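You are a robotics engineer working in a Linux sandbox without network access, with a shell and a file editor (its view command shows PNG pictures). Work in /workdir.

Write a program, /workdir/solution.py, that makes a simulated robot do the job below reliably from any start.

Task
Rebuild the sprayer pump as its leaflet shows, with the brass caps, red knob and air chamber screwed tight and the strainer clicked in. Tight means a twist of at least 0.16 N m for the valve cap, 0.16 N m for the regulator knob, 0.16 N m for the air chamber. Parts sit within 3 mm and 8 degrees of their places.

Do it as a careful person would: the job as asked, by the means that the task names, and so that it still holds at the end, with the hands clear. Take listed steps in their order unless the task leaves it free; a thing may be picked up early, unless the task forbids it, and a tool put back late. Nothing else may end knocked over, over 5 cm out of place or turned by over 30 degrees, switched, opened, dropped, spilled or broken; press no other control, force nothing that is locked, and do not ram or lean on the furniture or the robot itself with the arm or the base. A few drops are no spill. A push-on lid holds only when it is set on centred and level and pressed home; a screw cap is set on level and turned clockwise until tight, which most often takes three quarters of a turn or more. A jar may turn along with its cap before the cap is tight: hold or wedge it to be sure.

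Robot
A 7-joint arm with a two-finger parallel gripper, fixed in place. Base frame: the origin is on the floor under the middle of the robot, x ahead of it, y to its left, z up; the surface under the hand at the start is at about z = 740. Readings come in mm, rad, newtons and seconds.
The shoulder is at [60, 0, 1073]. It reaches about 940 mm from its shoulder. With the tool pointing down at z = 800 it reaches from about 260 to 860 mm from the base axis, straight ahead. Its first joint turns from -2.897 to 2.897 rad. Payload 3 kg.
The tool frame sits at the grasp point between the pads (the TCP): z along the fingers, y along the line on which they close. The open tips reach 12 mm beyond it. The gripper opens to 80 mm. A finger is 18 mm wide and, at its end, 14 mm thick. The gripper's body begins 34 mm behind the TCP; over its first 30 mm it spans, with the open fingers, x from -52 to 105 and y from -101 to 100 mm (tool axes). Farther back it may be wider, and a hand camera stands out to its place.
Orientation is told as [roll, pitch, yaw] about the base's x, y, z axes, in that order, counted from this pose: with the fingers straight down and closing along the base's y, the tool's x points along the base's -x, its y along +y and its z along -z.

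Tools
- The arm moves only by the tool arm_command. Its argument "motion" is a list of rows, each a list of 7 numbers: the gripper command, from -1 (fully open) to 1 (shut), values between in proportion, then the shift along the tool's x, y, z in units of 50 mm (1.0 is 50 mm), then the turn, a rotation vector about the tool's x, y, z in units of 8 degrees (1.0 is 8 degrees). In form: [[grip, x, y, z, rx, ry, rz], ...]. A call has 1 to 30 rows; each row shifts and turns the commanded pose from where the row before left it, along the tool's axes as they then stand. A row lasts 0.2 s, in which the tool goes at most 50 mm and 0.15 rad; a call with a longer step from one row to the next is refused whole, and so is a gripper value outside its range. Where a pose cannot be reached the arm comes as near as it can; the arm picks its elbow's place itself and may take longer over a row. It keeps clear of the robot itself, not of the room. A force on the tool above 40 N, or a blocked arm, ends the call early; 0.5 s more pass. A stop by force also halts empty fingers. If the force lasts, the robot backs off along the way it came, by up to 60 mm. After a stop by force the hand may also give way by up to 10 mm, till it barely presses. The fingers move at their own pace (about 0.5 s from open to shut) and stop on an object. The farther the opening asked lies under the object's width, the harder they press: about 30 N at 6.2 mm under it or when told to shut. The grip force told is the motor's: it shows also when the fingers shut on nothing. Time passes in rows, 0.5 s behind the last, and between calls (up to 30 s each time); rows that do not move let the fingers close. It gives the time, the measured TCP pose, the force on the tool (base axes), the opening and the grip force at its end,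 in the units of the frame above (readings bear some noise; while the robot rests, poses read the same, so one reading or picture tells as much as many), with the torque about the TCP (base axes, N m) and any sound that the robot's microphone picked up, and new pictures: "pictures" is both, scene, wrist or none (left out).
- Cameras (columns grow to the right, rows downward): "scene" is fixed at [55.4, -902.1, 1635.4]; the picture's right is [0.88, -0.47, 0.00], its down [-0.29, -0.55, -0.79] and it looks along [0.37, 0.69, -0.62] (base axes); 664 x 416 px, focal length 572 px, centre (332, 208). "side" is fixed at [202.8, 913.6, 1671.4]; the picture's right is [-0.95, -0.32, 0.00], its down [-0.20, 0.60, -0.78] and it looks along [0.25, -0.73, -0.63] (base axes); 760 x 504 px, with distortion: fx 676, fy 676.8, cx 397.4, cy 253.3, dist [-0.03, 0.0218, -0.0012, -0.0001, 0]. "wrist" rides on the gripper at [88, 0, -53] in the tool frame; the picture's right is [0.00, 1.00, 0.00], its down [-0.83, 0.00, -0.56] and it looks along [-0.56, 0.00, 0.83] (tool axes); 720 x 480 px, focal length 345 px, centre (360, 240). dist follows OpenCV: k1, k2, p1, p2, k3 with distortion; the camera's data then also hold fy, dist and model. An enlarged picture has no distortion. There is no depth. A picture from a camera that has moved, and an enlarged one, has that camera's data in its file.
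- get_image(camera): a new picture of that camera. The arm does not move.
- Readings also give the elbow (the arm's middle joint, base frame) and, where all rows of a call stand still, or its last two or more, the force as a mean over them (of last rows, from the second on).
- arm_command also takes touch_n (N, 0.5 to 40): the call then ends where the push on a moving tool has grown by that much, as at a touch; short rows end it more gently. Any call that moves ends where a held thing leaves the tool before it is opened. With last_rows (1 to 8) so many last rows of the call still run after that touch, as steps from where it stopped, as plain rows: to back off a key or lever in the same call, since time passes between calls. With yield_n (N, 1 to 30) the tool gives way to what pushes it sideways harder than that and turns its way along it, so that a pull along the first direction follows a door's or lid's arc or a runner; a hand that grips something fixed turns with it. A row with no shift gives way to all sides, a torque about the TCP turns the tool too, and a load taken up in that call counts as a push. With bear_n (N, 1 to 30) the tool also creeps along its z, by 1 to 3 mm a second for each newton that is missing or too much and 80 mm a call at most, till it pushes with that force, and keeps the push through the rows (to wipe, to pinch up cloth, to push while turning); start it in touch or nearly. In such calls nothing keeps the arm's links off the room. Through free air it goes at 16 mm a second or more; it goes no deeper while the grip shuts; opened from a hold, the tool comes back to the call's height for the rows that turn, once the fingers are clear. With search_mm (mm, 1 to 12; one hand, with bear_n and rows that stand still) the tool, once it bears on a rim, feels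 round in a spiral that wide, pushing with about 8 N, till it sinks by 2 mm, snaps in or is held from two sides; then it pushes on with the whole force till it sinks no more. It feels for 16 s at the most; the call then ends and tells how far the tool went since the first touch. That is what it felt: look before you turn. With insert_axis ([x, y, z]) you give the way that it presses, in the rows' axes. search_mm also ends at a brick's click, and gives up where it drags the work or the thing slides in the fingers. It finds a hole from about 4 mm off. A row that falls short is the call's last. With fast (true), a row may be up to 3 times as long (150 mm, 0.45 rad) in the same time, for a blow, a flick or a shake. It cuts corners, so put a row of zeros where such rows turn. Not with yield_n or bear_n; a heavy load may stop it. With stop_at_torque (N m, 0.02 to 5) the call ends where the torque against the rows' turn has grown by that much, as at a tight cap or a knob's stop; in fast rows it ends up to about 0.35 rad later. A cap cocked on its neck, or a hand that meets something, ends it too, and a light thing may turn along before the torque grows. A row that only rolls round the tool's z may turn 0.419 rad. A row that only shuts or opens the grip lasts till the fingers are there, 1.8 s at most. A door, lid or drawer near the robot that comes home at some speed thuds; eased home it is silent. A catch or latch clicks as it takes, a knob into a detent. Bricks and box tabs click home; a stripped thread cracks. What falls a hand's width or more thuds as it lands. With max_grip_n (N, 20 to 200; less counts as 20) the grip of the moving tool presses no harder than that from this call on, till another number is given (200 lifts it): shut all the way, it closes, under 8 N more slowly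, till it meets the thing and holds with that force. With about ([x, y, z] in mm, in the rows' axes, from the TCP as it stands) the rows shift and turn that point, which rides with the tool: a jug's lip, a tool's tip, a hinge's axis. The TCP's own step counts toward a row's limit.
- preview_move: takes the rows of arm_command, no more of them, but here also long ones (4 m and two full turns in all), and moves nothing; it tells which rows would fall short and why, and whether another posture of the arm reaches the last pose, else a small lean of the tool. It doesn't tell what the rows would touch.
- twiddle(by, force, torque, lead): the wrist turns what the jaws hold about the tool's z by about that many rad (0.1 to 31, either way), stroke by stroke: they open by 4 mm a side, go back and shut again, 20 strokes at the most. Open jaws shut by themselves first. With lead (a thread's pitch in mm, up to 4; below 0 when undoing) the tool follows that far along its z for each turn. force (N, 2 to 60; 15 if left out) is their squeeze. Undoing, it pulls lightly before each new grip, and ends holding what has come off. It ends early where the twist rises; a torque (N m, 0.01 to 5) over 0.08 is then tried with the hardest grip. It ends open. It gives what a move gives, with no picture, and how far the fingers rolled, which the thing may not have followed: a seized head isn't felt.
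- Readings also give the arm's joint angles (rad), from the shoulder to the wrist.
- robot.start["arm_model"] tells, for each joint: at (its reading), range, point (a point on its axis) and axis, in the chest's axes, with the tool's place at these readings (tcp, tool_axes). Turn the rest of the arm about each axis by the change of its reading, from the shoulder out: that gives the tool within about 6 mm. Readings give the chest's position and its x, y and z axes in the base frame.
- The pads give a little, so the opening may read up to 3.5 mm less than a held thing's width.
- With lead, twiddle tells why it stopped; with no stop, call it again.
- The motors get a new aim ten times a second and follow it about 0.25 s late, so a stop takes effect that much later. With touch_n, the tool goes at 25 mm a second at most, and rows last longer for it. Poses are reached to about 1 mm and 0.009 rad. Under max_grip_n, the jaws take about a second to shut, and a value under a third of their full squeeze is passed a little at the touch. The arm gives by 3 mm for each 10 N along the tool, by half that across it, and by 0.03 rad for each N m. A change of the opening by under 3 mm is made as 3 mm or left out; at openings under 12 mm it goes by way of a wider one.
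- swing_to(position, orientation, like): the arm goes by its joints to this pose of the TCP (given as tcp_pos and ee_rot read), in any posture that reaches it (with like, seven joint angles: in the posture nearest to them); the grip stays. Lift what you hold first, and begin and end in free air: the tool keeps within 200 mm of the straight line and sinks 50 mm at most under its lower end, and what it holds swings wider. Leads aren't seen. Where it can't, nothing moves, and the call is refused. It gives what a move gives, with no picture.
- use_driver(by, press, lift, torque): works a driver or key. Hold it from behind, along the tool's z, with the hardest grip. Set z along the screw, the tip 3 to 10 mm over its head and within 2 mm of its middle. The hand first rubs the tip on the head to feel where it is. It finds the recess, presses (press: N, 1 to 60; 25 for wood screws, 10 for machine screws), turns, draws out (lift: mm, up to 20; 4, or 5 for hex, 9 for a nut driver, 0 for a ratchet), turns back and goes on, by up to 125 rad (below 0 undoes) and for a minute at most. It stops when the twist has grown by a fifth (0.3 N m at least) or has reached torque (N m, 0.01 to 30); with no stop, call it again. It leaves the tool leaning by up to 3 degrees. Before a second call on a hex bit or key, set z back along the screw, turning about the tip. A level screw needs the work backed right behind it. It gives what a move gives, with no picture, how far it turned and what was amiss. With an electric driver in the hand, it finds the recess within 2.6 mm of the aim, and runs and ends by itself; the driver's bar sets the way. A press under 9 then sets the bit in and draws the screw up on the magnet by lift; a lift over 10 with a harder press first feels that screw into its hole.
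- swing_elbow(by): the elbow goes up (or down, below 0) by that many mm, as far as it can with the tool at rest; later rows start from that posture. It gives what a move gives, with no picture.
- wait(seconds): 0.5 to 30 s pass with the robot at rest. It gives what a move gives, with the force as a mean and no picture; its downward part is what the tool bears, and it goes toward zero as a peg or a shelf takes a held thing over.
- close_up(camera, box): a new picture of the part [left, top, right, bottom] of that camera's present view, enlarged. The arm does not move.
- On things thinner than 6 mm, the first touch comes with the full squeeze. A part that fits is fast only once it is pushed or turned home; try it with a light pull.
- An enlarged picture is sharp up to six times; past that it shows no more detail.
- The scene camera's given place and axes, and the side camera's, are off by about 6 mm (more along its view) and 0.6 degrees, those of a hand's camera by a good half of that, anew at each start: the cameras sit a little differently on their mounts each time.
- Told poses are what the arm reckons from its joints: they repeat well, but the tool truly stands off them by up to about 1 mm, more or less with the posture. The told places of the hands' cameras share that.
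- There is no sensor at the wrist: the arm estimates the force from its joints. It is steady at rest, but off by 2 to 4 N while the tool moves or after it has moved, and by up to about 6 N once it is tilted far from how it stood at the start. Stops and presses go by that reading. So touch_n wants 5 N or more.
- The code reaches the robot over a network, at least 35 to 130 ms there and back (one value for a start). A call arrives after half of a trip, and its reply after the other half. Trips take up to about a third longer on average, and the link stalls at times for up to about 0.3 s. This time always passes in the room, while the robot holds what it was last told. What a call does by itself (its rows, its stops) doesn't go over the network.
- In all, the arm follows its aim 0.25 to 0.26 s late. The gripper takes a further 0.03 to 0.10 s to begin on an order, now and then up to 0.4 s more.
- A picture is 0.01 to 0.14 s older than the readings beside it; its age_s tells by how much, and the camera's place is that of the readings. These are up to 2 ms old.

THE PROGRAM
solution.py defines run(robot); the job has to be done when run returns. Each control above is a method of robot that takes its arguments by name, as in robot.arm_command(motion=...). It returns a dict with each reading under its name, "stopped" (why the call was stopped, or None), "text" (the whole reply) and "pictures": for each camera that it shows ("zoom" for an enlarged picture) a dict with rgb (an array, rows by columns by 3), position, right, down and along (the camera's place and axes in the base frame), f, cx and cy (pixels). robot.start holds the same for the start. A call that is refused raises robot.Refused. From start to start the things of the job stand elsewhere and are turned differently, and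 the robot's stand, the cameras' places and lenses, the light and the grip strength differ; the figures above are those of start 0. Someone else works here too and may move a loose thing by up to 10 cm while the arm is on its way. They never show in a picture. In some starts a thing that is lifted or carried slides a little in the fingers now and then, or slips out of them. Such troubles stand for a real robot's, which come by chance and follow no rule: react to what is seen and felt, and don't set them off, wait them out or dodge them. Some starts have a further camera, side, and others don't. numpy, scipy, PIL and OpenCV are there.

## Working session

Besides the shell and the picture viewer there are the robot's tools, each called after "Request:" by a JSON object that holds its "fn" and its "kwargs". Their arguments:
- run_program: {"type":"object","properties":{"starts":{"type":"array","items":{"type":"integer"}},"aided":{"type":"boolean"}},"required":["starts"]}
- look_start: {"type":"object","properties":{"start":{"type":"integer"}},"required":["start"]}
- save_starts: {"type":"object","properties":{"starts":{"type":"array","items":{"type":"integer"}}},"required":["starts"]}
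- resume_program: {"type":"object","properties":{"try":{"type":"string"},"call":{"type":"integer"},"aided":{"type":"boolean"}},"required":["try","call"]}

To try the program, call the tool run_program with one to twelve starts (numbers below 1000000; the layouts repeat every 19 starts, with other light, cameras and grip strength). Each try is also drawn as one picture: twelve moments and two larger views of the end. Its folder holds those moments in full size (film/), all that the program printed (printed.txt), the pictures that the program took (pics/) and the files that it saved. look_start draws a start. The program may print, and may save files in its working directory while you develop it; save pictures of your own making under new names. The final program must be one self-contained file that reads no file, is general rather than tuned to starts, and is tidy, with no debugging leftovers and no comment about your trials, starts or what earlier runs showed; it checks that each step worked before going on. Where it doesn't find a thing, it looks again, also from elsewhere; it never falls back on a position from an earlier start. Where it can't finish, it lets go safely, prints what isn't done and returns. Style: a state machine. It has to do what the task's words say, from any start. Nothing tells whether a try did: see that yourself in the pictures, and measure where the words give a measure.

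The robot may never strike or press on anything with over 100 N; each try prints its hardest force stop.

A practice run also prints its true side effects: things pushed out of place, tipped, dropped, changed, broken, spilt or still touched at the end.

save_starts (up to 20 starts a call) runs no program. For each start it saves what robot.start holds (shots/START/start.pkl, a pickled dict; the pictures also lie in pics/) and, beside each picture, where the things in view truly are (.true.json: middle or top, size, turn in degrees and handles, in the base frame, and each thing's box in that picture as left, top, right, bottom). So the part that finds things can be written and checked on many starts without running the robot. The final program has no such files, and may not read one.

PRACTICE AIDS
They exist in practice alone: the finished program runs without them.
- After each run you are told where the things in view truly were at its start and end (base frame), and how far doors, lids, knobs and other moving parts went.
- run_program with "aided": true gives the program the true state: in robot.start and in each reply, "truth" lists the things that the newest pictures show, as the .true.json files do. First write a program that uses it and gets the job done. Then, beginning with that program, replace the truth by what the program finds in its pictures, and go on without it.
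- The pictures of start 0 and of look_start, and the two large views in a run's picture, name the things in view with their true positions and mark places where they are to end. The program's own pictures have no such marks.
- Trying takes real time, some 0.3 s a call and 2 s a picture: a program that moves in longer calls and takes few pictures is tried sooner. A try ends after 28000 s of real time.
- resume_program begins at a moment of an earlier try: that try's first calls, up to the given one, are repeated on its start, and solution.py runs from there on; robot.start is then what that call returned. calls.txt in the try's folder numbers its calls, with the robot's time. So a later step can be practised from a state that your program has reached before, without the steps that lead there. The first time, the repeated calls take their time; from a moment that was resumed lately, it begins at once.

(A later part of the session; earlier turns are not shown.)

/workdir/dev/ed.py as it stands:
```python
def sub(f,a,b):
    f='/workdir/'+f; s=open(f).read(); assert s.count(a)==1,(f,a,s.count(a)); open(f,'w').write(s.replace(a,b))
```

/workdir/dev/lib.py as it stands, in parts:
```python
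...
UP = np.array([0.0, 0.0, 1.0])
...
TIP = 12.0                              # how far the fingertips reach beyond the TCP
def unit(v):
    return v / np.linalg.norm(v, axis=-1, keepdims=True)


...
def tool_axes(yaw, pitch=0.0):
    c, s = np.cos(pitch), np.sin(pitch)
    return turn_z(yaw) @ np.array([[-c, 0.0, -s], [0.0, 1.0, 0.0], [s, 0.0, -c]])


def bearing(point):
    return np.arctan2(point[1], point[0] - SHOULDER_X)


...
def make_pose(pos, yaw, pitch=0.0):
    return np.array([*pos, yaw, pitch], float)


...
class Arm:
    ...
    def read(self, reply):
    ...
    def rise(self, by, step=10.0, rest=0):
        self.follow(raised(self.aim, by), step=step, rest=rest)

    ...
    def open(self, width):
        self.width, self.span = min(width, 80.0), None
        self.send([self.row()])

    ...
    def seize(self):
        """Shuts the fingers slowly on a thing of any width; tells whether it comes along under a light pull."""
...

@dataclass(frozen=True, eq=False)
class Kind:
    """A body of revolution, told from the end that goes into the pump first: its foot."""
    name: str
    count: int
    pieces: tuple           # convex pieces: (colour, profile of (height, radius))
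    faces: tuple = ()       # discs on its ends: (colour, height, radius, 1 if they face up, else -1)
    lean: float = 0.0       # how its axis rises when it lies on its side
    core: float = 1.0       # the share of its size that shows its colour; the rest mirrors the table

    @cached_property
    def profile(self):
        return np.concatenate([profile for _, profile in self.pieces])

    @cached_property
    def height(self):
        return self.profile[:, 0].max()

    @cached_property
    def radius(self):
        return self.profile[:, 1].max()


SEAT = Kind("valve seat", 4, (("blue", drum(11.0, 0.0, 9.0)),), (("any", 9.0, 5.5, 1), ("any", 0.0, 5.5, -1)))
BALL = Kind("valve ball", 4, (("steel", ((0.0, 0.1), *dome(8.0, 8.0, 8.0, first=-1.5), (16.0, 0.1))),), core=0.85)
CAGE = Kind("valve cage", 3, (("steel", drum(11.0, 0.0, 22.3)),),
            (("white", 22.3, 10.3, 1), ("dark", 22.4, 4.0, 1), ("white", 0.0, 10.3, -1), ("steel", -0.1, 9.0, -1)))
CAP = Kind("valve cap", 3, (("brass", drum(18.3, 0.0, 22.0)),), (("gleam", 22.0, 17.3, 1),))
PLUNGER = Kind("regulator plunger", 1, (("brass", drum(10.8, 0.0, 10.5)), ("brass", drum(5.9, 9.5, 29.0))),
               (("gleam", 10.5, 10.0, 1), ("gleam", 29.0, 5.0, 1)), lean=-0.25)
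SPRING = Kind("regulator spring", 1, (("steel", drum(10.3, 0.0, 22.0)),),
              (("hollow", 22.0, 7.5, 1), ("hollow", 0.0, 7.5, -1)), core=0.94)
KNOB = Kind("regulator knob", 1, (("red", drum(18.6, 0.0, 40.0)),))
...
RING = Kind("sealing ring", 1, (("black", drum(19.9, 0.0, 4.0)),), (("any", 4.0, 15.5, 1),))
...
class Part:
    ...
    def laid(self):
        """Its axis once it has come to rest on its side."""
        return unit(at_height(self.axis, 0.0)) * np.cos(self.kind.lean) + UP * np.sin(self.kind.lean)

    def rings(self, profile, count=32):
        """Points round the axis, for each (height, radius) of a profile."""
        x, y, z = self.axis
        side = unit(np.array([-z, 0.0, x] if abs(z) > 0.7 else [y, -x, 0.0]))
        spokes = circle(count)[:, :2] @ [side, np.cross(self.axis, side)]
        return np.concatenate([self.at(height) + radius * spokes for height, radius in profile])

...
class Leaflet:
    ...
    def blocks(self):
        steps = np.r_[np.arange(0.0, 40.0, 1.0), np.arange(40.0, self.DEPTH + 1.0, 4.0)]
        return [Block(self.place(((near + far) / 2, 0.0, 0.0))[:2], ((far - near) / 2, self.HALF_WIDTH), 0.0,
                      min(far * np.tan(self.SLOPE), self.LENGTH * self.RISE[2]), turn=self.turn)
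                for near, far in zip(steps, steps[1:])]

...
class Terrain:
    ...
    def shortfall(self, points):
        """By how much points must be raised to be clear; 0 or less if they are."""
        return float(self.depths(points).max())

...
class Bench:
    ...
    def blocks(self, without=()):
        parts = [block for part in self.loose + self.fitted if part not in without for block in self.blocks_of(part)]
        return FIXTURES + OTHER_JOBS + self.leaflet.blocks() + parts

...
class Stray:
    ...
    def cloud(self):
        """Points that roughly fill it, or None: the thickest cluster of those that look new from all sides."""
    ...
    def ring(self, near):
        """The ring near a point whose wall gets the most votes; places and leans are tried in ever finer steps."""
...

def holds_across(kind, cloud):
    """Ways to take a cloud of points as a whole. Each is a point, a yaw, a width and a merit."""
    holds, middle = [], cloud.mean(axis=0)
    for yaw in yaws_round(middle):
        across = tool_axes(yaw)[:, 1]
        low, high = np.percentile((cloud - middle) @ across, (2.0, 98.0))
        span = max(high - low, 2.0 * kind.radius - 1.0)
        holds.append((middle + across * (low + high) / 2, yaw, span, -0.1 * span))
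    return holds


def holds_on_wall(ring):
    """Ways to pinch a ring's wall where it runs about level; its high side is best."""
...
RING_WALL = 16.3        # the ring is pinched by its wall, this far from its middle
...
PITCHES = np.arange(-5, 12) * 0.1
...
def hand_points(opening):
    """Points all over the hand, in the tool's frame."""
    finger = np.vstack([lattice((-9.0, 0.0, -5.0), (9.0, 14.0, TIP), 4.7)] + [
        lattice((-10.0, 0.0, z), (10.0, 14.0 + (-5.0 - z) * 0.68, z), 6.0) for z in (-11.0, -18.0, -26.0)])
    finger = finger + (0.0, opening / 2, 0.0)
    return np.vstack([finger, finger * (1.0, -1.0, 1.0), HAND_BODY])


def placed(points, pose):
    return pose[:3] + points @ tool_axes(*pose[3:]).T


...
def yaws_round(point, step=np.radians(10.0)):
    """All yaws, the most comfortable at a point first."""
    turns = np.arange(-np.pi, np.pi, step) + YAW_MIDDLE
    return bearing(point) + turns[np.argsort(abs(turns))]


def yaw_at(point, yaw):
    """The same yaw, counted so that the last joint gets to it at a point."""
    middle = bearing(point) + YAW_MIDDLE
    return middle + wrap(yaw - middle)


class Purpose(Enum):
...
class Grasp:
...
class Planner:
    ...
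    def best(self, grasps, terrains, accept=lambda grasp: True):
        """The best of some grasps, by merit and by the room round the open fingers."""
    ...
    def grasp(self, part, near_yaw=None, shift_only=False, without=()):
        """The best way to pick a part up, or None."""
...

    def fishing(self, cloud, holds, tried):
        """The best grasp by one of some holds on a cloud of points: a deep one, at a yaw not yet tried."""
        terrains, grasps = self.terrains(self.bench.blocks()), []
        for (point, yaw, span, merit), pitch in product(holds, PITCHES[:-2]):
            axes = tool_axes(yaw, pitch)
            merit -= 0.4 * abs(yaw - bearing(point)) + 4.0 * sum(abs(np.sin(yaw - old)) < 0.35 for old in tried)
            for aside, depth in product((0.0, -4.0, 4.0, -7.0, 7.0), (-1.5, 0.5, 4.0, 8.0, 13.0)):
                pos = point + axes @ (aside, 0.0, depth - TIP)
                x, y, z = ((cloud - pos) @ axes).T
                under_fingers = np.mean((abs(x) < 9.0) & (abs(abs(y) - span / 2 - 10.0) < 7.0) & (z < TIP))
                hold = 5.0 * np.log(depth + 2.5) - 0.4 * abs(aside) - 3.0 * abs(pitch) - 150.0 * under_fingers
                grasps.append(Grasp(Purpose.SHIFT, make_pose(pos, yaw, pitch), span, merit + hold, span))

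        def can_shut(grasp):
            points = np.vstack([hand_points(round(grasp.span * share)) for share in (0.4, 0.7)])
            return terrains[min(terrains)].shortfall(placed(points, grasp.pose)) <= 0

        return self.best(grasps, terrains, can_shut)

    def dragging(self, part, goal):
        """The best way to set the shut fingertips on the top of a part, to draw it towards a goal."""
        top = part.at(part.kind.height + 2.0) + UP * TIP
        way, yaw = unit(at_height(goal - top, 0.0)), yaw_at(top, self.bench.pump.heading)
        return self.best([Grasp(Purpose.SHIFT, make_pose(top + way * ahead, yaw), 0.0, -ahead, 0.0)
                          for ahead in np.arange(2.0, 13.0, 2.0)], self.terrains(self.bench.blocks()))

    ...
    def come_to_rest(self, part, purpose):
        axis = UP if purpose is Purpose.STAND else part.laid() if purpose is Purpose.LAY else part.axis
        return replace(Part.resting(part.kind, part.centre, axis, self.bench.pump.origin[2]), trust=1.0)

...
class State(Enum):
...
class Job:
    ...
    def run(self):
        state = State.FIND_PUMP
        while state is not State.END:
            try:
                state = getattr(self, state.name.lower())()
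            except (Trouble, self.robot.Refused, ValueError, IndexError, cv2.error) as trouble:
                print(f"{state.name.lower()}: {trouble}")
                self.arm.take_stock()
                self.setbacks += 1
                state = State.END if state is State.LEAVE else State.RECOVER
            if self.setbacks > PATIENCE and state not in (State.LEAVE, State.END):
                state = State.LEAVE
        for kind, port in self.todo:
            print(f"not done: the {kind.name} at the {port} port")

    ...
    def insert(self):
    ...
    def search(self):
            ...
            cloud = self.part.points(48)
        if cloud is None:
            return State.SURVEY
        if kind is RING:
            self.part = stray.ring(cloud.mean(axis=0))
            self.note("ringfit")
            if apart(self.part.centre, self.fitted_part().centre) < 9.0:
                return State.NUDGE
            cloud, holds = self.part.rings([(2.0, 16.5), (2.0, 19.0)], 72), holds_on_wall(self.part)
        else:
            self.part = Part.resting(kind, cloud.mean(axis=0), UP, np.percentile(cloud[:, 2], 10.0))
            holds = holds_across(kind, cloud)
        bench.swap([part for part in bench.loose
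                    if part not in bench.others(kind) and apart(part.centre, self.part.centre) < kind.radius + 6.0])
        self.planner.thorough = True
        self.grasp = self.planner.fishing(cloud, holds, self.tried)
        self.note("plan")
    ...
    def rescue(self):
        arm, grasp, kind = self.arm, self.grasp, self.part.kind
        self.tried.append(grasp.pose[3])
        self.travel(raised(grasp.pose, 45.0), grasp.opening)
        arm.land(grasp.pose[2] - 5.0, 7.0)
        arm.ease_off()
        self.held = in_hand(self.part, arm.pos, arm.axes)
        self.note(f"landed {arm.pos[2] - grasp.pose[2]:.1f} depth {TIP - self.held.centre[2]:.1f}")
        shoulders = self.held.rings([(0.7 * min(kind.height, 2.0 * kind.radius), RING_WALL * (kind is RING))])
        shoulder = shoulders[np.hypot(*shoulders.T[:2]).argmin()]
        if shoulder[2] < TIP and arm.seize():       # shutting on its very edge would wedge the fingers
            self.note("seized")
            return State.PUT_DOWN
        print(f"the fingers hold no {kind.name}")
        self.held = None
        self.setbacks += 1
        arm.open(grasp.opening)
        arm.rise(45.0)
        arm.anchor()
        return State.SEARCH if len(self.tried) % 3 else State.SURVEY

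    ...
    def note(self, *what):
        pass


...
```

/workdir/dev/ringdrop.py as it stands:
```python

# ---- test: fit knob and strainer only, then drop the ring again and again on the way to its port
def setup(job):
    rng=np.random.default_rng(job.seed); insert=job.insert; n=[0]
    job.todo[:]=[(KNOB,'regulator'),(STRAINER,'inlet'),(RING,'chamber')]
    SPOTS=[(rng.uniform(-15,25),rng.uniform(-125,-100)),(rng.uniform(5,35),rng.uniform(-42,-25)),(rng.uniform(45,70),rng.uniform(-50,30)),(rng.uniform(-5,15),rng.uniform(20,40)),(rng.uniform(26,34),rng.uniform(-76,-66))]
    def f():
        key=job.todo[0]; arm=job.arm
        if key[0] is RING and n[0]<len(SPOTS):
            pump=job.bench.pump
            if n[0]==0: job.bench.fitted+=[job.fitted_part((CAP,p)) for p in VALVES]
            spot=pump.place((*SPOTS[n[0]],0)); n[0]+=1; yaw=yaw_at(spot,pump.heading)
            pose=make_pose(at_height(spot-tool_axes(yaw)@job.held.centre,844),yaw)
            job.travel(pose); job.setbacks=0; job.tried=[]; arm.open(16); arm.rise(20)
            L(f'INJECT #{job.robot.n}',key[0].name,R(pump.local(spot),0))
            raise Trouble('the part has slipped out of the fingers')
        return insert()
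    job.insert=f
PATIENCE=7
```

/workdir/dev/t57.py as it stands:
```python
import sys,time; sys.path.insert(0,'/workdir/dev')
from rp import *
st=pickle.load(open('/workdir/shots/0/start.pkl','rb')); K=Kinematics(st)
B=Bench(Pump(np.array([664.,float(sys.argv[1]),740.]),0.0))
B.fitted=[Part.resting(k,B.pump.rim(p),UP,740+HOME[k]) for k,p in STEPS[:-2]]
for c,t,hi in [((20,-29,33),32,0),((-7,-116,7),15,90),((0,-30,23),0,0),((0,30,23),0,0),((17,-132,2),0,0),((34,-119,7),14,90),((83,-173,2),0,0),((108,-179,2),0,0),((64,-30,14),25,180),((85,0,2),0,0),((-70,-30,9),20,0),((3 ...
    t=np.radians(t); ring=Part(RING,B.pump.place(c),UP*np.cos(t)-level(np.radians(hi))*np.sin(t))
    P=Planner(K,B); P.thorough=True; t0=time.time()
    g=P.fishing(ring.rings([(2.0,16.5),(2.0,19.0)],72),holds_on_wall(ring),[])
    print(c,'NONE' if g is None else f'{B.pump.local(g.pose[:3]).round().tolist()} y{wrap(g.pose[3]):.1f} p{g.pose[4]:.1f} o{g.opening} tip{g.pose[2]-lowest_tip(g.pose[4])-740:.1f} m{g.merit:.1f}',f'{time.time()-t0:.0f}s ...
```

```bash
cd /workdir && for s in 96 97 100; do echo == $s; grep -E ' ring' runs/044_start$s/log.txt | grep -v 'check\| over \|not at its' | sed 's/\.0\([],]\)/\1/g' | cut -c1-110 | head -36; done; ls -la runs/044_start96/*.pkl
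```

```text
== 96
336s #157 ring pre FIT at[680,-285,757] m0.84 y0.1 p0.0 fit[0.4,-0.1] 1.00 sh0.75 co0.75 truth[0.3,0.1,-0.5]
INJECT #169 sealing ring [2,-114,0]
363s #179 ring exam axis[0,0,1] m0.86 truth([-0.3,1.2,-0.5],180)
368s #182 ring pre FIT at[666,-221,748] m0.86 y-1.7 p0.0 fit[0,0] 0.00 sh0.00 co0.00 truth[-0.3,1.2,-0.5]
INJECT #197 sealing ring [21,-40,0]
424s #221 ring search (676,[-9,-57,31]) truth[([-11,-58,37],49)]
424s #221 ring ringfit [-11.1,-57.7,36.6] tilt 51
424s #221 ring plan NONE
!! 263 the sealing ring is not where it was
523s #277 ring search (668,[-9,-56,31]) truth[([-11,-58,37],49)]
523s #277 ring ringfit [-11.3,-57.8,37.1] tilt 51
523s #277 ring plan NONE
!! 315 choose: no sealing ring is in sight
629s #336 ring search (658,[-9,-57,30]) truth[([-11,-58,37],49)]
629s #336 ring ringfit [-11.2,-58.3,36] tilt 51
629s #336 ring plan NONE
!! 416 choose: no sealing ring is in sight
== 97
336s #167 ring pre FIT at[680,-235,757] m0.78 y0.1 p0.0 fit[0.6,0.5] 1.00 sh0.75 co0.73 truth[0.2,0.1,-0.1]
INJECT #178 sealing ring [-11,-111,0]
380s #193 ring pre FIT at[774,-237,742] m0.68 y0.1 p0.0 fit[0.8,0.1] 1.00 sh0.75 co0.81 truth[0.5,0.1,-0.1]
INJECT #207 sealing ring [34,-29,0]
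415s #218 ring exam axis[0,0,1] m0.86 truth([0.2,0.3,-0.1],180)
427s #222 ring pre FIT at[759,-92,742] m0.86 y-0.1 p0.0 fit[0.3,0.3] 1.00 sh0.44 co0.58 truth[0.2,0.3,-0.1]
INJECT #237 sealing ring [51,-35,0]
482s #261 ring search None truth[([136,-45,2],0)]
512s #274 ring pre FIT at[800,-105,742] m0.90 y0.1 p0.0 fit[0.6,0.3] 1.00 sh0.77 co0.58 truth[-0.1,-0.2,-0.1]
INJECT #290 sealing ring [1,33,0]
556s #307 ring search (844,[-2,37,21]) truth[([1,34,23],0)]
556s #307 ring ringfit [0.6,34.6,22.5] tilt 4
556s #307 ring plan NONE
!! 391 the sealing ring is not where it was
733s #405 ring search (831,[-2,38,22]) truth[([1,34,23],0)]
733s #405 ring ringfit [0.4,34.7,22.5] tilt 4
733s #405 ring plan NONE
!! 780 choose: no sealing ring is in sight
== 100
359s #174 ring pre FIT at[681,-385,757] m0.85 y0.1 p0.0 fit[-0.3,0.2] 1.00 sh0.79 co0.75 truth[-1.3,0.5,0]
INJECT #189 sealing ring [-6,-123,0]
405s #203 ring pre FIT at[659,-334,742] m0.95 y-1.1 p0.0 fit[-0.5,-2.5] 0.59 sh0.42 co0.46 truth[-1.4,-0.5,4]
!! 203 the sealing ring seems to have been moved
414s #210 ring pre FIT at[659,-335,742] m0.86 y-1.1 p0.0 fit[-0.2,-1.9] 0.59 sh0.40 co0.52 truth[-1.1,-0.2,4]
INJECT #222 sealing ring [5,-41,0]
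465s #246 ring search (1152,[-6,-36,21]) truth[([-4,-36,23],0)]
465s #246 ring ringfit [-3.9,-36.2,22.5] tilt 4
465s #246 ring plan at[-1,-52,35] y-0.0 p-0.1 w7 o12
484s #252 ring landed 1.9 depth -2.1 z777.2 o12.2 F[1,1,-1]
!! 252 the fingers hold no sealing ring
504s #266 ring search (1144,[-6,-36,21]) truth[([-4,-36,23],0)]
504s #266 ring ringfit [-3.5,-36.3,22.9] tilt 5
504s #266 ring plan at[-1,-53,35] y-0.0 p-0.1 w7 o12
523s #271 ring landed 2.0 depth -1.9 z777.3 o12.2 F[1,-0,0]
!! 271 the fingers hold no sealing ring
543s #285 ring search (1181,[-5,-36,22]) truth[([-4,-36,23],0)]
543s #285 ring ringfit [-3.2,-36.4,23.7] tilt 7
543s #285 ring plan at[-1,-53,36] y-0.0 p-0.1 w7 o12
562s #291 ring landed 1.7 depth -1.3 z777.4 o11.5 F[2,1,-1]
!! 291 the fingers hold no sealing ring
!! 336 the sealing ring is not where it was
!! 419 choose: no sealing ring is in sight
-rw-r--r-- 1 agent agent 3252226 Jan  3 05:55 runs/044_start96/rec.pkl
-rw-r--r-- 1 agent agent 5793042 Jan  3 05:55 runs/044_start96/search.pkl
```

```bash
cd /workdir && python - <<'E'
import sys; sys.path.insert(0,'dev')
from ed import sub
s=open('src/55_stray.py').read()
s=s[:s.index('def holds_across')]+'''@dataclass
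class Hold:
    """A way to take such a part."""
    point: np.ndarray       # between the pads
    yaw: float
    width: float            # what the fingers have to get round
    least: float            # how far they may come to shut
    merit: float


def holds_across(kind, cloud):
    holds, middle = [], cloud.mean(axis=0)
    for yaw in yaws_round(middle):
        across = tool_axes(yaw)[:, 1]
        low, high = np.percentile((cloud - middle) @ across, (2.0, 98.0))
        width = max(high - low, 2.0 * kind.radius - 1.0)
        holds.append(Hold(middle + across * (low + high) / 2, yaw, width, 0.4 * width, -0.1 * width))
    return holds


def holds_on_ring(ring):
    """Its wall where that runs about level, best on the high side; as a last resort its level diameter."""
    holds = []
    for spot, turn, width in product(ring.rings([(RING.height / 2, RING_WALL)], 36), (0.0, np.pi), (7.0, 12.0)):
        x, y, z = unit(np.cross(ring.axis, spot - ring.centre))
        if abs(z) < 0.55 and spot[2] > ring.centre[2] - 7.0:
            merit = 0.2 * (spot[2] - ring.centre[2] + width)
            holds.append(Hold(spot, yaw_at(spot, np.arctan2(y, x) + turn), width, 4.0, merit))
    downhill, width = np.arctan2(ring.axis[1], ring.axis[0]), 2.0 * RING.radius
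    return holds + [Hold(ring.centre, yaw_at(ring.centre, downhill + turn + skew), width, width - 2.0, -25.0)
                    for turn in (0.0, np.pi) for skew in (0.0, -0.2, 0.2)]
'''
open('src/55_stray.py','w').write(s)
s=open('src/60_plan.py').read()
a=s.index('    def fishing('); b=s.index('    def dragging')
s=s[:a]+'''    def fishing(self, cloud, holds, tried):
        """The best grasp by one of some holds on a cloud of points: a deep one, at a yaw not yet tried."""
        terrains, grasps = self.terrains(self.bench.blocks()), []
        for hold, pitch in product(holds, PITCHES[:-2]):
            axes, repeats = tool_axes(hold.yaw, pitch), sum(abs(np.sin(hold.yaw - old)) < 0.35 for old in tried)
            comfort = hold.merit - 0.4 * abs(hold.yaw - bearing(hold.point)) - 3.0 * abs(pitch) - 4.0 * repeats
            for aside, depth in product((0.0, -3.0, 3.0, -7.0, 7.0), (-1.5, 0.5, 4.0, 8.0, 13.0)):
                pose = make_pose(hold.point + axes @ (aside, 0.0, depth - TIP), hold.yaw, pitch)
                x, y, z = ((cloud - pose[:3]) @ axes).T
                under_fingers = np.mean((abs(x) < 9.5) & (abs(abs(y) - hold.width / 2 - 9.0) < 7.0) & (z < TIP + 2.0))
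                merit = comfort + 5.0 * np.log(depth + 2.5) - 0.4 * abs(aside) - 300.0 * under_fingers
                grasps.append(Grasp(Purpose.SHIFT, pose, hold.least, merit, hold.width))

        def can_shut(grasp):
            points = np.vstack([hand_points(round(width)) for width in (grasp.span, (grasp.span + grasp.opening) / 2)])
            return terrains[min(terrains)].shortfall(placed(points, grasp.pose)) <= 0

        return self.best(grasps, terrains, can_shut)

'''+s[b:]
open('src/60_plan.py','w').write(s)
sub('src/70_job.py',"self.part.rings([(2.0, 16.5), (2.0, 19.0)], 72), holds_on_wall(self.part)","self.part.rings([(2.0, 15.7), (2.0, 19.7)], 72), holds_on_ring(self.part)")
sub('src/70_job.py','''        if shoulder[2] < TIP and arm.seize(): ''','''        if kind is RING and grasp.span > RING.radius:   # it is only squeezed lightly, as it may hang round something
            arm.open(grasp.span)
            arm.rise(36.0, step=3.0)
            self.note("lifted")
            return State.PUT_DOWN
        if shoulder[2] < TIP and arm.seize(): ''')
s=open('dev/ringdrop.py').read()
a=s.index('    SPOTS='); b=s.index('    def f()')
s=s[:a]+'''    SPOTS=[(rng.uniform(26,34),rng.uniform(-76,-66)),(rng.uniform(-3,8),rng.uniform(-40,-28)),(rng.uniform(24,30),rng.uniform(-68,-62)),(rng.uniform(22,28),rng.uniform(-80,-72)),(rng.uniform(-3,8),rng.uniform(-40,-28))]
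'''+s[b:]
open('dev/ringdrop.py','w').write(s)
sub('dev/t57.py',"ring.rings([(2.0,16.5),(2.0,19.0)],72),holds_on_wall(ring)","ring.rings([(2.0,15.7),(2.0,19.7)],72),holds_on_ring(ring)")
sub('dev/t57.py',"((0,30,23),0,0),","((0,30,23),0,0),((-4,-36,23),0,0),((5,-36,23),0,0),((-5,-52,37),49,200),")
E
./build.sh dev/log.py dev/ringdrop.py; awk 'length>120' dev/lib.py; timeout 550 python dev/t57.py -110
```

```text
(20, -29, 33) [34.0, -32.0, 46.0] y1.6 p0.1 o24 tip33.1 m18.2 6s
(-7, -116, 7) [9.0, -122.0, 17.0] y-1.6 p0.5 o20 tip2.2 m8.7 7s
(0, -30, 23) [0.0, -47.0, 34.0] y3.0 p0.0 o12 tip22.5 m2.3 7s
(0, 30, 23) NONE 7s
(-4, -36, 23) [1.0, -52.0, 36.0] y0.0 p-0.2 o17 tip22.1 m4.4 7s
(5, -36, 23) [1.0, -52.0, 34.0] y-0.2 p-0.1 o16 tip21.6 m0.7 6s
(-5, -52, 37) [-15.0, -38.0, 50.0] y-1.7 p0.0 o16 tip38.4 m5.7 2s
(17, -132, 2) [2.0, -138.0, 14.0] y-1.2 p0.0 o17 tip1.5 m7.6 6s
(34, -119, 7) [18.0, -123.0, 15.0] y-1.6 p0.1 o17 tip1.8 m9.8 7s
(83, -173, 2) [89.0, -158.0, 14.0] y-0.3 p0.0 o24 tip1.5 m13.7 6s
(108, -179, 2) [102.0, -194.0, 14.0] y-0.3 p0.0 o24 tip1.5 m13.7 6s
(64, -30, 14) [69.0, -46.0, 21.0] y0.0 p0.3 o20 tip6.6 m12.3 6s
(85, 0, 2) [88.0, 16.0, 15.0] y-0.0 p0.2 o24 tip1.7 m7.6 6s
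(-70, -30, 9) [-73.0, -14.0, 16.0] y0.0 p-0.4 o20 tip1.8 m13.2 7s
(30, -69, 55) [30.0, -69.0, 54.0] y-0.5 p0.0 o52 tip42.0 m-6.9 3s
(52, -30, 28) [49.0, -33.0, 48.0] y1.6 p0.0 o20 tip35.8 m19.3 2s
```

Request:
{"fn": "run_program", "kwargs": {"starts": [96,97,100], "aided": true}}

```text
start 96: the program ran to its end; ended at 419 s after 195 calls; force stops 0; side effects: none; picture: runs/045_start96/film.png
truly, at the start (base frame, mm): valve seat middle [771.0, -71.0, 744.0], turned -114.0 degrees; valve ball middle [563.0, -47.0, 748.0], turned -172.0 degrees; valve seat middle [419.0, 44.0, 744.0], turned 174.0 degrees; valve ball middle [589.0, 7.0, 748.0], turned -68.0 degrees; valve seat middle [530.0, 81.0, 744.0], turned -44.0 degrees; valve ball middle [751.0, 95.0, 748.0], turned -59.0 degrees; valve seat middle [542.0, 6.0, 744.0], turned -37.0 degrees; valve ball middle [790.0, 38.0, 748.0], turned -165.0 degrees; valve cage middle [855.0, 155.0, 751.0], turned -94.0 degrees; valve cage middle [474.0, 114.0, 751.0], turned 44.0 degrees; valve cage middle [680.0, 287.0, 751.0], turned 35.0 degrees; regulator plunger middle [572.0, 182.0, 754.0], turned -167.0 degrees; regulator spring middle [505.0, 237.0, 751.0], turned 53.0 degrees; sealing ring middle [680.0, -285.0, 757.0], turned -90.0 degrees; valve cap middle [509.0, -466.0, 751.0], turned 65.0 degrees; valve cap middle [543.0, -124.0, 751.0], turned -45.0 degrees
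truly, at the end (base frame, mm): valve seat middle [771.0, -71.0, 744.0], turned -114.0 degrees; valve ball middle [563.0, -47.0, 748.0], turned -172.0 degrees; valve seat middle [419.0, 44.0, 744.0], turned 174.0 degrees; valve ball middle [589.0, 7.0, 748.0], turned -68.0 degrees; valve seat middle [530.0, 81.0, 744.0], turned -44.0 degrees; valve ball middle [751.0, 95.0, 748.0], turned -59.0 degrees; valve seat middle [542.0, 6.0, 744.0], turned -37.0 degrees; valve ball middle [790.0, 38.0, 748.0], turned -165.0 degrees; valve cage middle [855.0, 155.0, 751.0], turned -94.0 degrees; valve cage middle [474.0, 114.0, 751.0], turned 44.0 degrees; valve cage middle [680.0, 287.0, 751.0], turned 35.0 degrees; regulator plunger middle [572.0, 182.0, 754.0], turned -167.0 degrees; regulator spring middle [505.0, 237.0, 751.0], turned 53.0 degrees; sealing ring middle [694.0, -180.0, 794.0], turned -82.0 degrees; valve cap middle [509.0, -466.0, 751.0], turned 65.0 degrees; valve cap middle [543.0, -124.0, 751.0], turned -45.0 degrees
insert: the part has slipped out of the fingers
turned_pitches
    exact, leeway, drop = np.arctan2(held.axis[0], -held.axis[2]), STANDS_FROM[held.kind], 0.0
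                                                                   ~~~~~~~~~~~^^^^^^^^^^^
KeyError: Kind(name='sealing ring', count=1, pieces=(('black', ((0.0, 19.099999999999998), (0.8, 19.9), (3.2, 19.9), (4.0, 19.099999999999998))),), faces=(('any', 4.0, 15.5, 1),), lean=0.0, core=1.0)

start 97: the program ran to its end; ended at 409 s after 204 calls; force stops 0; side effects: pump seal is still touched; picture: runs/045_start97/film.png
truly, at the start (base frame, mm): valve seat middle [721.0, 135.0, 744.0], turned 44.0 degrees; valve ball middle [674.0, 290.0, 748.0], turned -156.0 degrees; valve seat middle [446.0, 274.0, 744.0], turned 29.0 degrees; valve ball middle [596.0, 79.0, 748.0], turned -104.0 degrees; valve seat middle [784.0, -187.0, 744.0], turned 1.0 degrees; valve ball middle [789.0, 137.0, 748.0], turned -64.0 degrees; valve seat middle [781.0, 14.0, 744.0], turned -69.0 degrees; valve ball middle [510.0, -112.0, 748.0], turned -174.0 degrees; valve cage middle [794.0, 84.0, 751.0], turned -11.0 degrees; valve cage middle [523.0, 37.0, 751.0], turned -146.0 degrees; valve cage middle [750.0, 218.0, 751.0], turned -66.0 degrees; regulator plunger middle [469.0, -38.0, 754.0], turned -124.0 degrees; regulator spring middle [729.0, 342.0, 751.0], turned -114.0 degrees; sealing ring middle [680.0, -235.0, 757.0], turned -90.0 degrees; valve cap middle [539.0, -29.0, 751.0], turned -73.0 degrees; valve cap middle [578.0, -242.0, 751.0], turned 147.0 degrees
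truly, at the end (base frame, mm): valve seat middle [721.0, 135.0, 744.0], turned 44.0 degrees; valve ball middle [674.0, 290.0, 748.0], turned -156.0 degrees; valve seat middle [446.0, 274.0, 744.0], turned 29.0 degrees; valve ball middle [596.0, 79.0, 748.0], turned -104.0 degrees; valve seat middle [784.0, -187.0, 744.0], turned 1.0 degrees; valve ball middle [789.0, 137.0, 748.0], turned -64.0 degrees; valve seat middle [781.0, 14.0, 744.0], turned -69.0 degrees; valve ball middle [510.0, -112.0, 748.0], turned -174.0 degrees; valve cage middle [794.0, 84.0, 751.0], turned -11.0 degrees; valve cage middle [523.0, 37.0, 751.0], turned -146.0 degrees; valve cage middle [750.0, 218.0, 751.0], turned -66.0 degrees; regulator plunger middle [469.0, -38.0, 754.0], turned -124.0 degrees; regulator spring middle [729.0, 342.0, 751.0], turned -114.0 degrees; sealing ring middle [695.0, -130.0, 826.0], turned -82.0 degrees; valve cap middle [539.0, -29.0, 751.0], turned -73.0 degrees; valve cap middle [578.0, -242.0, 751.0], turned 147.0 degrees
insert: the part has slipped out of the fingers
turned_pitches
    exact, leeway, drop = np.arctan2(held.axis[0], -held.axis[2]), STANDS_FROM[held.kind], 0.0
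                                                                   ~~~~~~~~~~~^^^^^^^^^^^
KeyError: Kind(name='sealing ring', count=1, pieces=(('black', ((0.0, 19.099999999999998), (0.8, 19.9), (3.2, 19.9), (4.0, 19.099999999999998))),), faces=(('any', 4.0, 15.5, 1),), lean=0.0, core=1.0)

start 100: the program ran to its end; ended at 443 s after 213 calls; force stops 0; side effects: none; picture: runs/045_start100/film.png
truly, at the start (base frame, mm): valve seat middle [780.0, -282.0, 744.0], turned -59.0 degrees; valve ball middle [763.0, 67.0, 748.0], turned 72.0 degrees; valve seat middle [723.0, 21.0, 744.0], turned 82.0 degrees; valve ball middle [606.0, 179.0, 748.0], turned 167.0 degrees; valve seat middle [568.0, -332.0, 744.0], turned 83.0 degrees; valve ball middle [779.0, -102.0, 748.0], turned -4.0 degrees; valve seat middle [539.0, -108.0, 744.0], turned -130.0 degrees; valve ball middle [735.0, -360.0, 748.0], turned -168.0 degrees; valve cage middle [803.0, 179.0, 751.0], turned -177.0 degrees; valve cage middle [793.0, -230.0, 751.0], turned 64.0 degrees; valve cage middle [863.0, 76.0, 751.0], turned 132.0 degrees; regulator plunger middle [785.0, -161.0, 754.0], turned 134.0 degrees; regulator spring middle [931.0, 146.0, 751.0], turned 134.0 degrees; sealing ring middle [680.0, -385.0, 757.0], turned -90.0 degrees; valve cap middle [455.0, -397.0, 751.0], turned -150.0 degrees; valve cap middle [477.0, -230.0, 751.0], turned 87.0 degrees
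truly, at the end (base frame, mm): valve seat middle [780.0, -282.0, 744.0], turned -59.0 degrees; valve ball middle [763.0, 67.0, 748.0], turned 72.0 degrees; valve seat middle [723.0, 21.0, 744.0], turned 82.0 degrees; valve ball middle [606.0, 179.0, 748.0], turned 167.0 degrees; valve seat middle [568.0, -332.0, 744.0], turned 83.0 degrees; valve ball middle [779.0, -102.0, 748.0], turned -4.0 degrees; valve seat middle [539.0, -108.0, 744.0], turned -130.0 degrees; valve ball middle [735.0, -360.0, 748.0], turned -168.0 degrees; valve cage middle [803.0, 179.0, 751.0], turned -177.0 degrees; valve cage middle [793.0, -230.0, 751.0], turned 64.0 degrees; valve cage middle [863.0, 76.0, 751.0], turned 132.0 degrees; regulator plunger middle [785.0, -161.0, 754.0], turned 134.0 degrees; regulator spring middle [931.0, 146.0, 751.0], turned 134.0 degrees; sealing ring middle [695.0, -285.0, 794.0], turned -65.0 degrees; valve cap middle [455.0, -397.0, 751.0], turned -150.0 degrees; valve cap middle [477.0, -230.0, 751.0], turned 87.0 degrees
insert: the part has slipped out of the fingers
turned_pitches
    exact, leeway, drop = np.arctan2(held.axis[0], -held.axis[2]), STANDS_FROM[held.kind], 0.0
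                                                                   ~~~~~~~~~~~^^^^^^^^^^^
KeyError: Kind(name='sealing ring', count=1, pieces=(('black', ((0.0, 19.099999999999998), (0.8, 19.9), (3.2, 19.9), (4.0, 19.099999999999998))),), faces=(('any', 4.0, 15.5, 1),), lean=0.0, core=1.0)
```

```bash
cd /workdir && for s in 96 97 100; do echo == $s; grep -E ' ring|force|END' runs/045_start$s/log.txt | grep -v 'check\| over \|not at its' | sed 's/\.0\([],]\)/\1/g' | cut -c1-110 | head -44; done
```

```text
== 96
342s #159 ring pre FIT at[680,-285,757] m0.84 y0.1 p0.0 fit[0.7,0.1] 1.00 sh0.75 co0.75 truth[0.4,0.1,-0.3]
INJECT #170 sealing ring [29,-72,0]
392s #188 ring search (836,[24,-73,47]) truth[([29,-72,55],39)]
392s #188 ring ringfit [29.1,-71.1,56.3] tilt 39
392s #188 ring plan at[29,-71,55] y-0.3 p0.0 w38 o52
414s #193 ring landed -5.8 depth 18.8 z789.8 o51.8 F[-1,-0,0]
419s #195 ring lifted z825.9 o36.2 F[-0,-0,1]
KeyError: Kind(name='sealing ring',count=1,pieces=(('black',((0,19.099999999999998),(0.8,19.9),(3.2,19.9),(4,1
END 1
== 97
345s #169 ring pre FIT at[680,-235,757] m0.78 y0.1 p0.0 fit[1.1,0.4] 0.99 sh0.75 co0.73 truth[0.3,0.1,0.1]
INJECT #180 sealing ring [27,-70,0]
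384s #197 ring search (857,[25,-70,48]) truth[([30,-71,55],42)]
384s #197 ring ringfit [30,-70.2,57.1] tilt 42
384s #197 ring plan at[30,-70,56] y-0.2 p0.0 w38 o52
405s #202 ring landed -5.9 depth 18.9 z790.2 o52.0 F[-1,2,1]
409s #204 ring lifted z826.1 o38.0 F[-0,2,-0]
KeyError: Kind(name='sealing ring',count=1,pieces=(('black',((0,19.099999999999998),(0.8,19.9),(3.2,19.9),(4,1
END 1
== 100
362s #173 ring pre FIT at[681,-385,757] m0.86 y0.1 p0.0 fit[0.3,-0.1] 1.00 sh0.79 co0.83 truth[-1,0.4,0.1]
INJECT #188 sealing ring [28,-75,0]
416s #206 ring search (1121,[30,-75,41]) truth[([30,-74,54],43)]
416s #206 ring ringfit [30.2,-73.6,56.6] tilt 42
416s #206 ring plan at[30,-74,56] y0.3 p0.0 w38 o52
439s #211 ring landed -5.5 depth 18.5 z790.0 o51.9 F[2,-1,-3]
443s #213 ring lifted z825.8 o38.9 F[0,1,-3]
KeyError: Kind(name='sealing ring',count=1,pieces=(('black',((0,19.099999999999998),(0.8,19.9),(3.2,19.9),(4,1
END 1
```

```bash
cd /workdir && python - <<'E'
import sys; sys.path.insert(0,'dev')
from ed import sub
sub('src/60_plan.py','''        axis = UP if purpose is Purpose.STAND else part.laid() if purpose is Purpose.LAY else part.axis
''','''        stands = purpose is Purpose.STAND or part.kind is RING
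        axis = UP if stands else part.laid() if purpose is Purpose.LAY else part.axis
''')
sub('src/55_stray.py','''    return holds + [Hold(ring.centre, yaw_at(ring.centre, downhill + turn + skew), width, width - 2.0, -25.0)
''','''    return holds + [Hold(ring.centre + UP * 6.0, yaw_at(ring.centre, downhill + turn + skew), width, width - 2.0, -25.0)
''')
sub('src/70_job.py','''            except (Trouble, self.robot.Refused, ValueError, IndexError, cv2.error) as trouble:
''','''            except Exception as trouble:    # whatever went wrong, the hand must still be got clear
''')
E
./build.sh dev/log.py dev/ringdrop.py; awk 'length>120' dev/lib.py
```

```text
(no output)
```

Request:
{"fn": "run_program", "kwargs": {"starts": [96,97,100], "aided": true}}

```text
start 96: the program ran to its end; ended at 742 s after 341 calls; force stops 0; side effects: none; picture: runs/046_start96/film.png
truly, at the start (base frame, mm): valve seat middle [771.0, -71.0, 744.0], turned -114.0 degrees; valve ball middle [563.0, -47.0, 748.0], turned -172.0 degrees; valve seat middle [419.0, 44.0, 744.0], turned 174.0 degrees; valve ball middle [589.0, 7.0, 748.0], turned -68.0 degrees; valve seat middle [530.0, 81.0, 744.0], turned -44.0 degrees; valve ball middle [751.0, 95.0, 748.0], turned -59.0 degrees; valve seat middle [542.0, 6.0, 744.0], turned -37.0 degrees; valve ball middle [790.0, 38.0, 748.0], turned -165.0 degrees; valve cage middle [855.0, 155.0, 751.0], turned -94.0 degrees; valve cage middle [474.0, 114.0, 751.0], turned 44.0 degrees; valve cage middle [680.0, 287.0, 751.0], turned 35.0 degrees; regulator plunger middle [572.0, 182.0, 754.0], turned -167.0 degrees; regulator spring middle [505.0, 237.0, 751.0], turned 53.0 degrees; sealing ring middle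 [680.0, -285.0, 757.0], turned -90.0 degrees; valve cap middle [509.0, -466.0, 751.0], turned 65.0 degrees; valve cap middle [543.0, -124.0, 751.0], turned -45.0 degrees
truly, at the end (base frame, mm): valve seat middle [771.0, -71.0, 744.0], turned -114.0 degrees; valve ball middle [563.0, -47.0, 748.0], turned -172.0 degrees; valve seat middle [419.0, 44.0, 744.0], turned 174.0 degrees; valve ball middle [589.0, 7.0, 748.0], turned -68.0 degrees; valve seat middle [530.0, 81.0, 744.0], turned -44.0 degrees; valve ball middle [751.0, 95.0, 748.0], turned -59.0 degrees; valve seat middle [542.0, 6.0, 744.0], turned -37.0 degrees; valve ball middle [790.0, 38.0, 748.0], turned -165.0 degrees; valve cage middle [855.0, 155.0, 751.0], turned -94.0 degrees; valve cage middle [474.0, 114.0, 751.0], turned 44.0 degrees; valve cage middle [680.0, 287.0, 751.0], turned 35.0 degrees; regulator plunger middle [572.0, 182.0, 754.0], turned -167.0 degrees; regulator spring middle [505.0, 237.0, 751.0], turned 53.0 degrees; sealing ring middle [695.0, -184.0, 794.0], turned -79.0 degrees; valve cap middle [509.0, -466.0, 751.0], turned 65.0 degrees; valve cap middle [543.0, -124.0, 751.0], turned -45.0 degrees
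insert: the part has slipped out of the fingers
rescue: stopped in row 12: the held thing left the tool; the commanded pose is now the measured one
rescue: stopped in row 11: the held thing left the tool; the commanded pose is now the measured one
rescue: stopped in row 7: the held thing left the tool; the commanded pose is now the measured one
rescue: stopped in row 10: the held thing left the tool; the commanded pose is now the measured one
rescue: stopped in row 11: the held thing left the tool; the commanded pose is now the measured one
rescue: stopped in row 12: the held thing left the tool; the commanded pose is now the measured one
rescue: stopped in row 6: the held thing left the tool; the commanded pose is now the measured one

start 97: the program ran to its end; ended at 1006 s after 502 calls; force stops 0; side effects: none; picture: runs/046_start97/film.png
truly, at the start (base frame, mm): valve seat middle [721.0, 135.0, 744.0], turned 44.0 degrees; valve ball middle [674.0, 290.0, 748.0], turned -156.0 degrees; valve seat middle [446.0, 274.0, 744.0], turned 29.0 degrees; valve ball middle [596.0, 79.0, 748.0], turned -104.0 degrees; valve seat middle [784.0, -187.0, 744.0], turned 1.0 degrees; valve ball middle [789.0, 137.0, 748.0], turned -64.0 degrees; valve seat middle [781.0, 14.0, 744.0], turned -69.0 degrees; valve ball middle [510.0, -112.0, 748.0], turned -174.0 degrees; valve cage middle [794.0, 84.0, 751.0], turned -11.0 degrees; valve cage middle [523.0, 37.0, 751.0], turned -146.0 degrees; valve cage middle [750.0, 218.0, 751.0], turned -66.0 degrees; regulator plunger middle [469.0, -38.0, 754.0], turned -124.0 degrees; regulator spring middle [729.0, 342.0, 751.0], turned -114.0 degrees; sealing ring middle [680.0, -235.0, 757.0],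 turned -90.0 degrees; valve cap middle [539.0, -29.0, 751.0], turned -73.0 degrees; valve cap middle [578.0, -242.0, 751.0], turned 147.0 degrees
truly, at the end (base frame, mm): valve seat middle [721.0, 135.0, 744.0], turned 44.0 degrees; valve ball middle [674.0, 290.0, 748.0], turned -156.0 degrees; valve seat middle [446.0, 274.0, 744.0], turned 29.0 degrees; valve ball middle [596.0, 79.0, 748.0], turned -104.0 degrees; valve seat middle [784.0, -187.0, 744.0], turned 1.0 degrees; valve ball middle [789.0, 137.0, 748.0], turned -64.0 degrees; valve seat middle [781.0, 14.0, 744.0], turned -69.0 degrees; valve ball middle [510.0, -112.0, 748.0], turned -174.0 degrees; valve cage middle [794.0, 84.0, 751.0], turned -11.0 degrees; valve cage middle [523.0, 37.0, 751.0], turned -146.0 degrees; valve cage middle [750.0, 218.0, 751.0], turned -66.0 degrees; regulator plunger middle [469.0, -38.0, 754.0], turned -124.0 degrees; regulator spring middle [729.0, 342.0, 751.0], turned -114.0 degrees; sealing ring middle [702.0, -134.0, 794.0], turned -47.0 degrees; valve cap middle [539.0, -29.0, 751.0], turned -73.0 degrees; valve cap middle [578.0, -242.0, 751.0], turned 147.0 degrees
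the regulator knob seems to have been moved
the regulator knob is not where it was
insert: the part has slipped out of the fingers
insert: the part has slipped out of the fingers
the sealing ring is not at its port
insert: the part has slipped out of the fingers
rescue: stopped in row 6: the held thing left the tool; the commanded pose is now the measured one
rescue: stopped in row 11: the held thing left the tool; the commanded pose is now the measured one
rescue: stopped in row 12: the held thing left the tool; the commanded pose is now the measured one
rescue: stopped in row 9: the held thing left the tool; the commanded pose is now the measured one
rescue: stopped in row 8: the held thing left the tool; the commanded pose is now the measured one
rescue: stopped in row 9: the held thing left the tool; the commanded pose is now the measured one

start 100: the program ran to its end; ended at 739 s after 341 calls; force stops 0; side effects: none; picture: runs/046_start100/film.png
truly, at the start (base frame, mm): valve seat middle [780.0, -282.0, 744.0], turned -59.0 degrees; valve ball middle [763.0, 67.0, 748.0], turned 72.0 degrees; valve seat middle [723.0, 21.0, 744.0], turned 82.0 degrees; valve ball middle [606.0, 179.0, 748.0], turned 167.0 degrees; valve seat middle [568.0, -332.0, 744.0], turned 83.0 degrees; valve ball middle [779.0, -102.0, 748.0], turned -4.0 degrees; valve seat middle [539.0, -108.0, 744.0], turned -130.0 degrees; valve ball middle [735.0, -360.0, 748.0], turned -168.0 degrees; valve cage middle [803.0, 179.0, 751.0], turned -177.0 degrees; valve cage middle [793.0, -230.0, 751.0], turned 64.0 degrees; valve cage middle [863.0, 76.0, 751.0], turned 132.0 degrees; regulator plunger middle [785.0, -161.0, 754.0], turned 134.0 degrees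; regulator spring middle [931.0, 146.0, 751.0], turned 134.0 degrees; sealing ring middle [680.0, -385.0, 757.0], turned -90.0 degrees; valve cap middle [455.0, -397.0, 751.0], turned -150.0 degrees; valve cap middle [477.0, -230.0, 751.0], turned 87.0 degrees
truly, at the end (base frame, mm): valve seat middle [780.0, -282.0, 744.0], turned -59.0 degrees; valve ball middle [763.0, 67.0, 748.0], turned 72.0 degrees; valve seat middle [723.0, 21.0, 744.0], turned 82.0 degrees; valve ball middle [606.0, 179.0, 748.0], turned 167.0 degrees; valve seat middle [568.0, -332.0, 744.0], turned 83.0 degrees; valve ball middle [779.0, -102.0, 748.0], turned -4.0 degrees; valve seat middle [539.0, -108.0, 744.0], turned -130.0 degrees; valve ball middle [735.0, -360.0, 748.0], turned -168.0 degrees; valve cage middle [803.0, 179.0, 751.0], turned -177.0 degrees; valve cage middle [793.0, -230.0, 751.0], turned 64.0 degrees; valve cage middle [863.0, 76.0, 751.0], turned 132.0 degrees; regulator plunger middle [785.0, -161.0, 754.0], turned 134.0 degrees; regulator spring middle [931.0, 146.0, 751.0], turned 134.0 degrees; sealing ring middle [702.0, -283.0, 794.0], turned -94.0 degrees; valve cap middle [455.0, -397.0, 751.0], turned -150.0 degrees; valve cap middle [477.0, -230.0, 751.0], turned 87.0 degrees
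insert: the part has slipped out of the fingers
rescue: stopped in row 11: the held thing left the tool; the commanded pose is now the measured one
rescue: stopped in row 12: the held thing left the tool; the commanded pose is now the measured one
rescue: stopped in row 11: the held thing left the tool; the commanded pose is now the measured one
rescue: stopped in row 10: the held thing left the tool; the commanded pose is now the measured one
rescue: stopped in row 7: the held thing left the tool; the commanded pose is now the measured one
rescue: stopped in row 12: the held thing left the tool; the commanded pose is now the measured one
rescue: stopped in row 12: the held thing left the tool; the commanded pose is now the measured one
```

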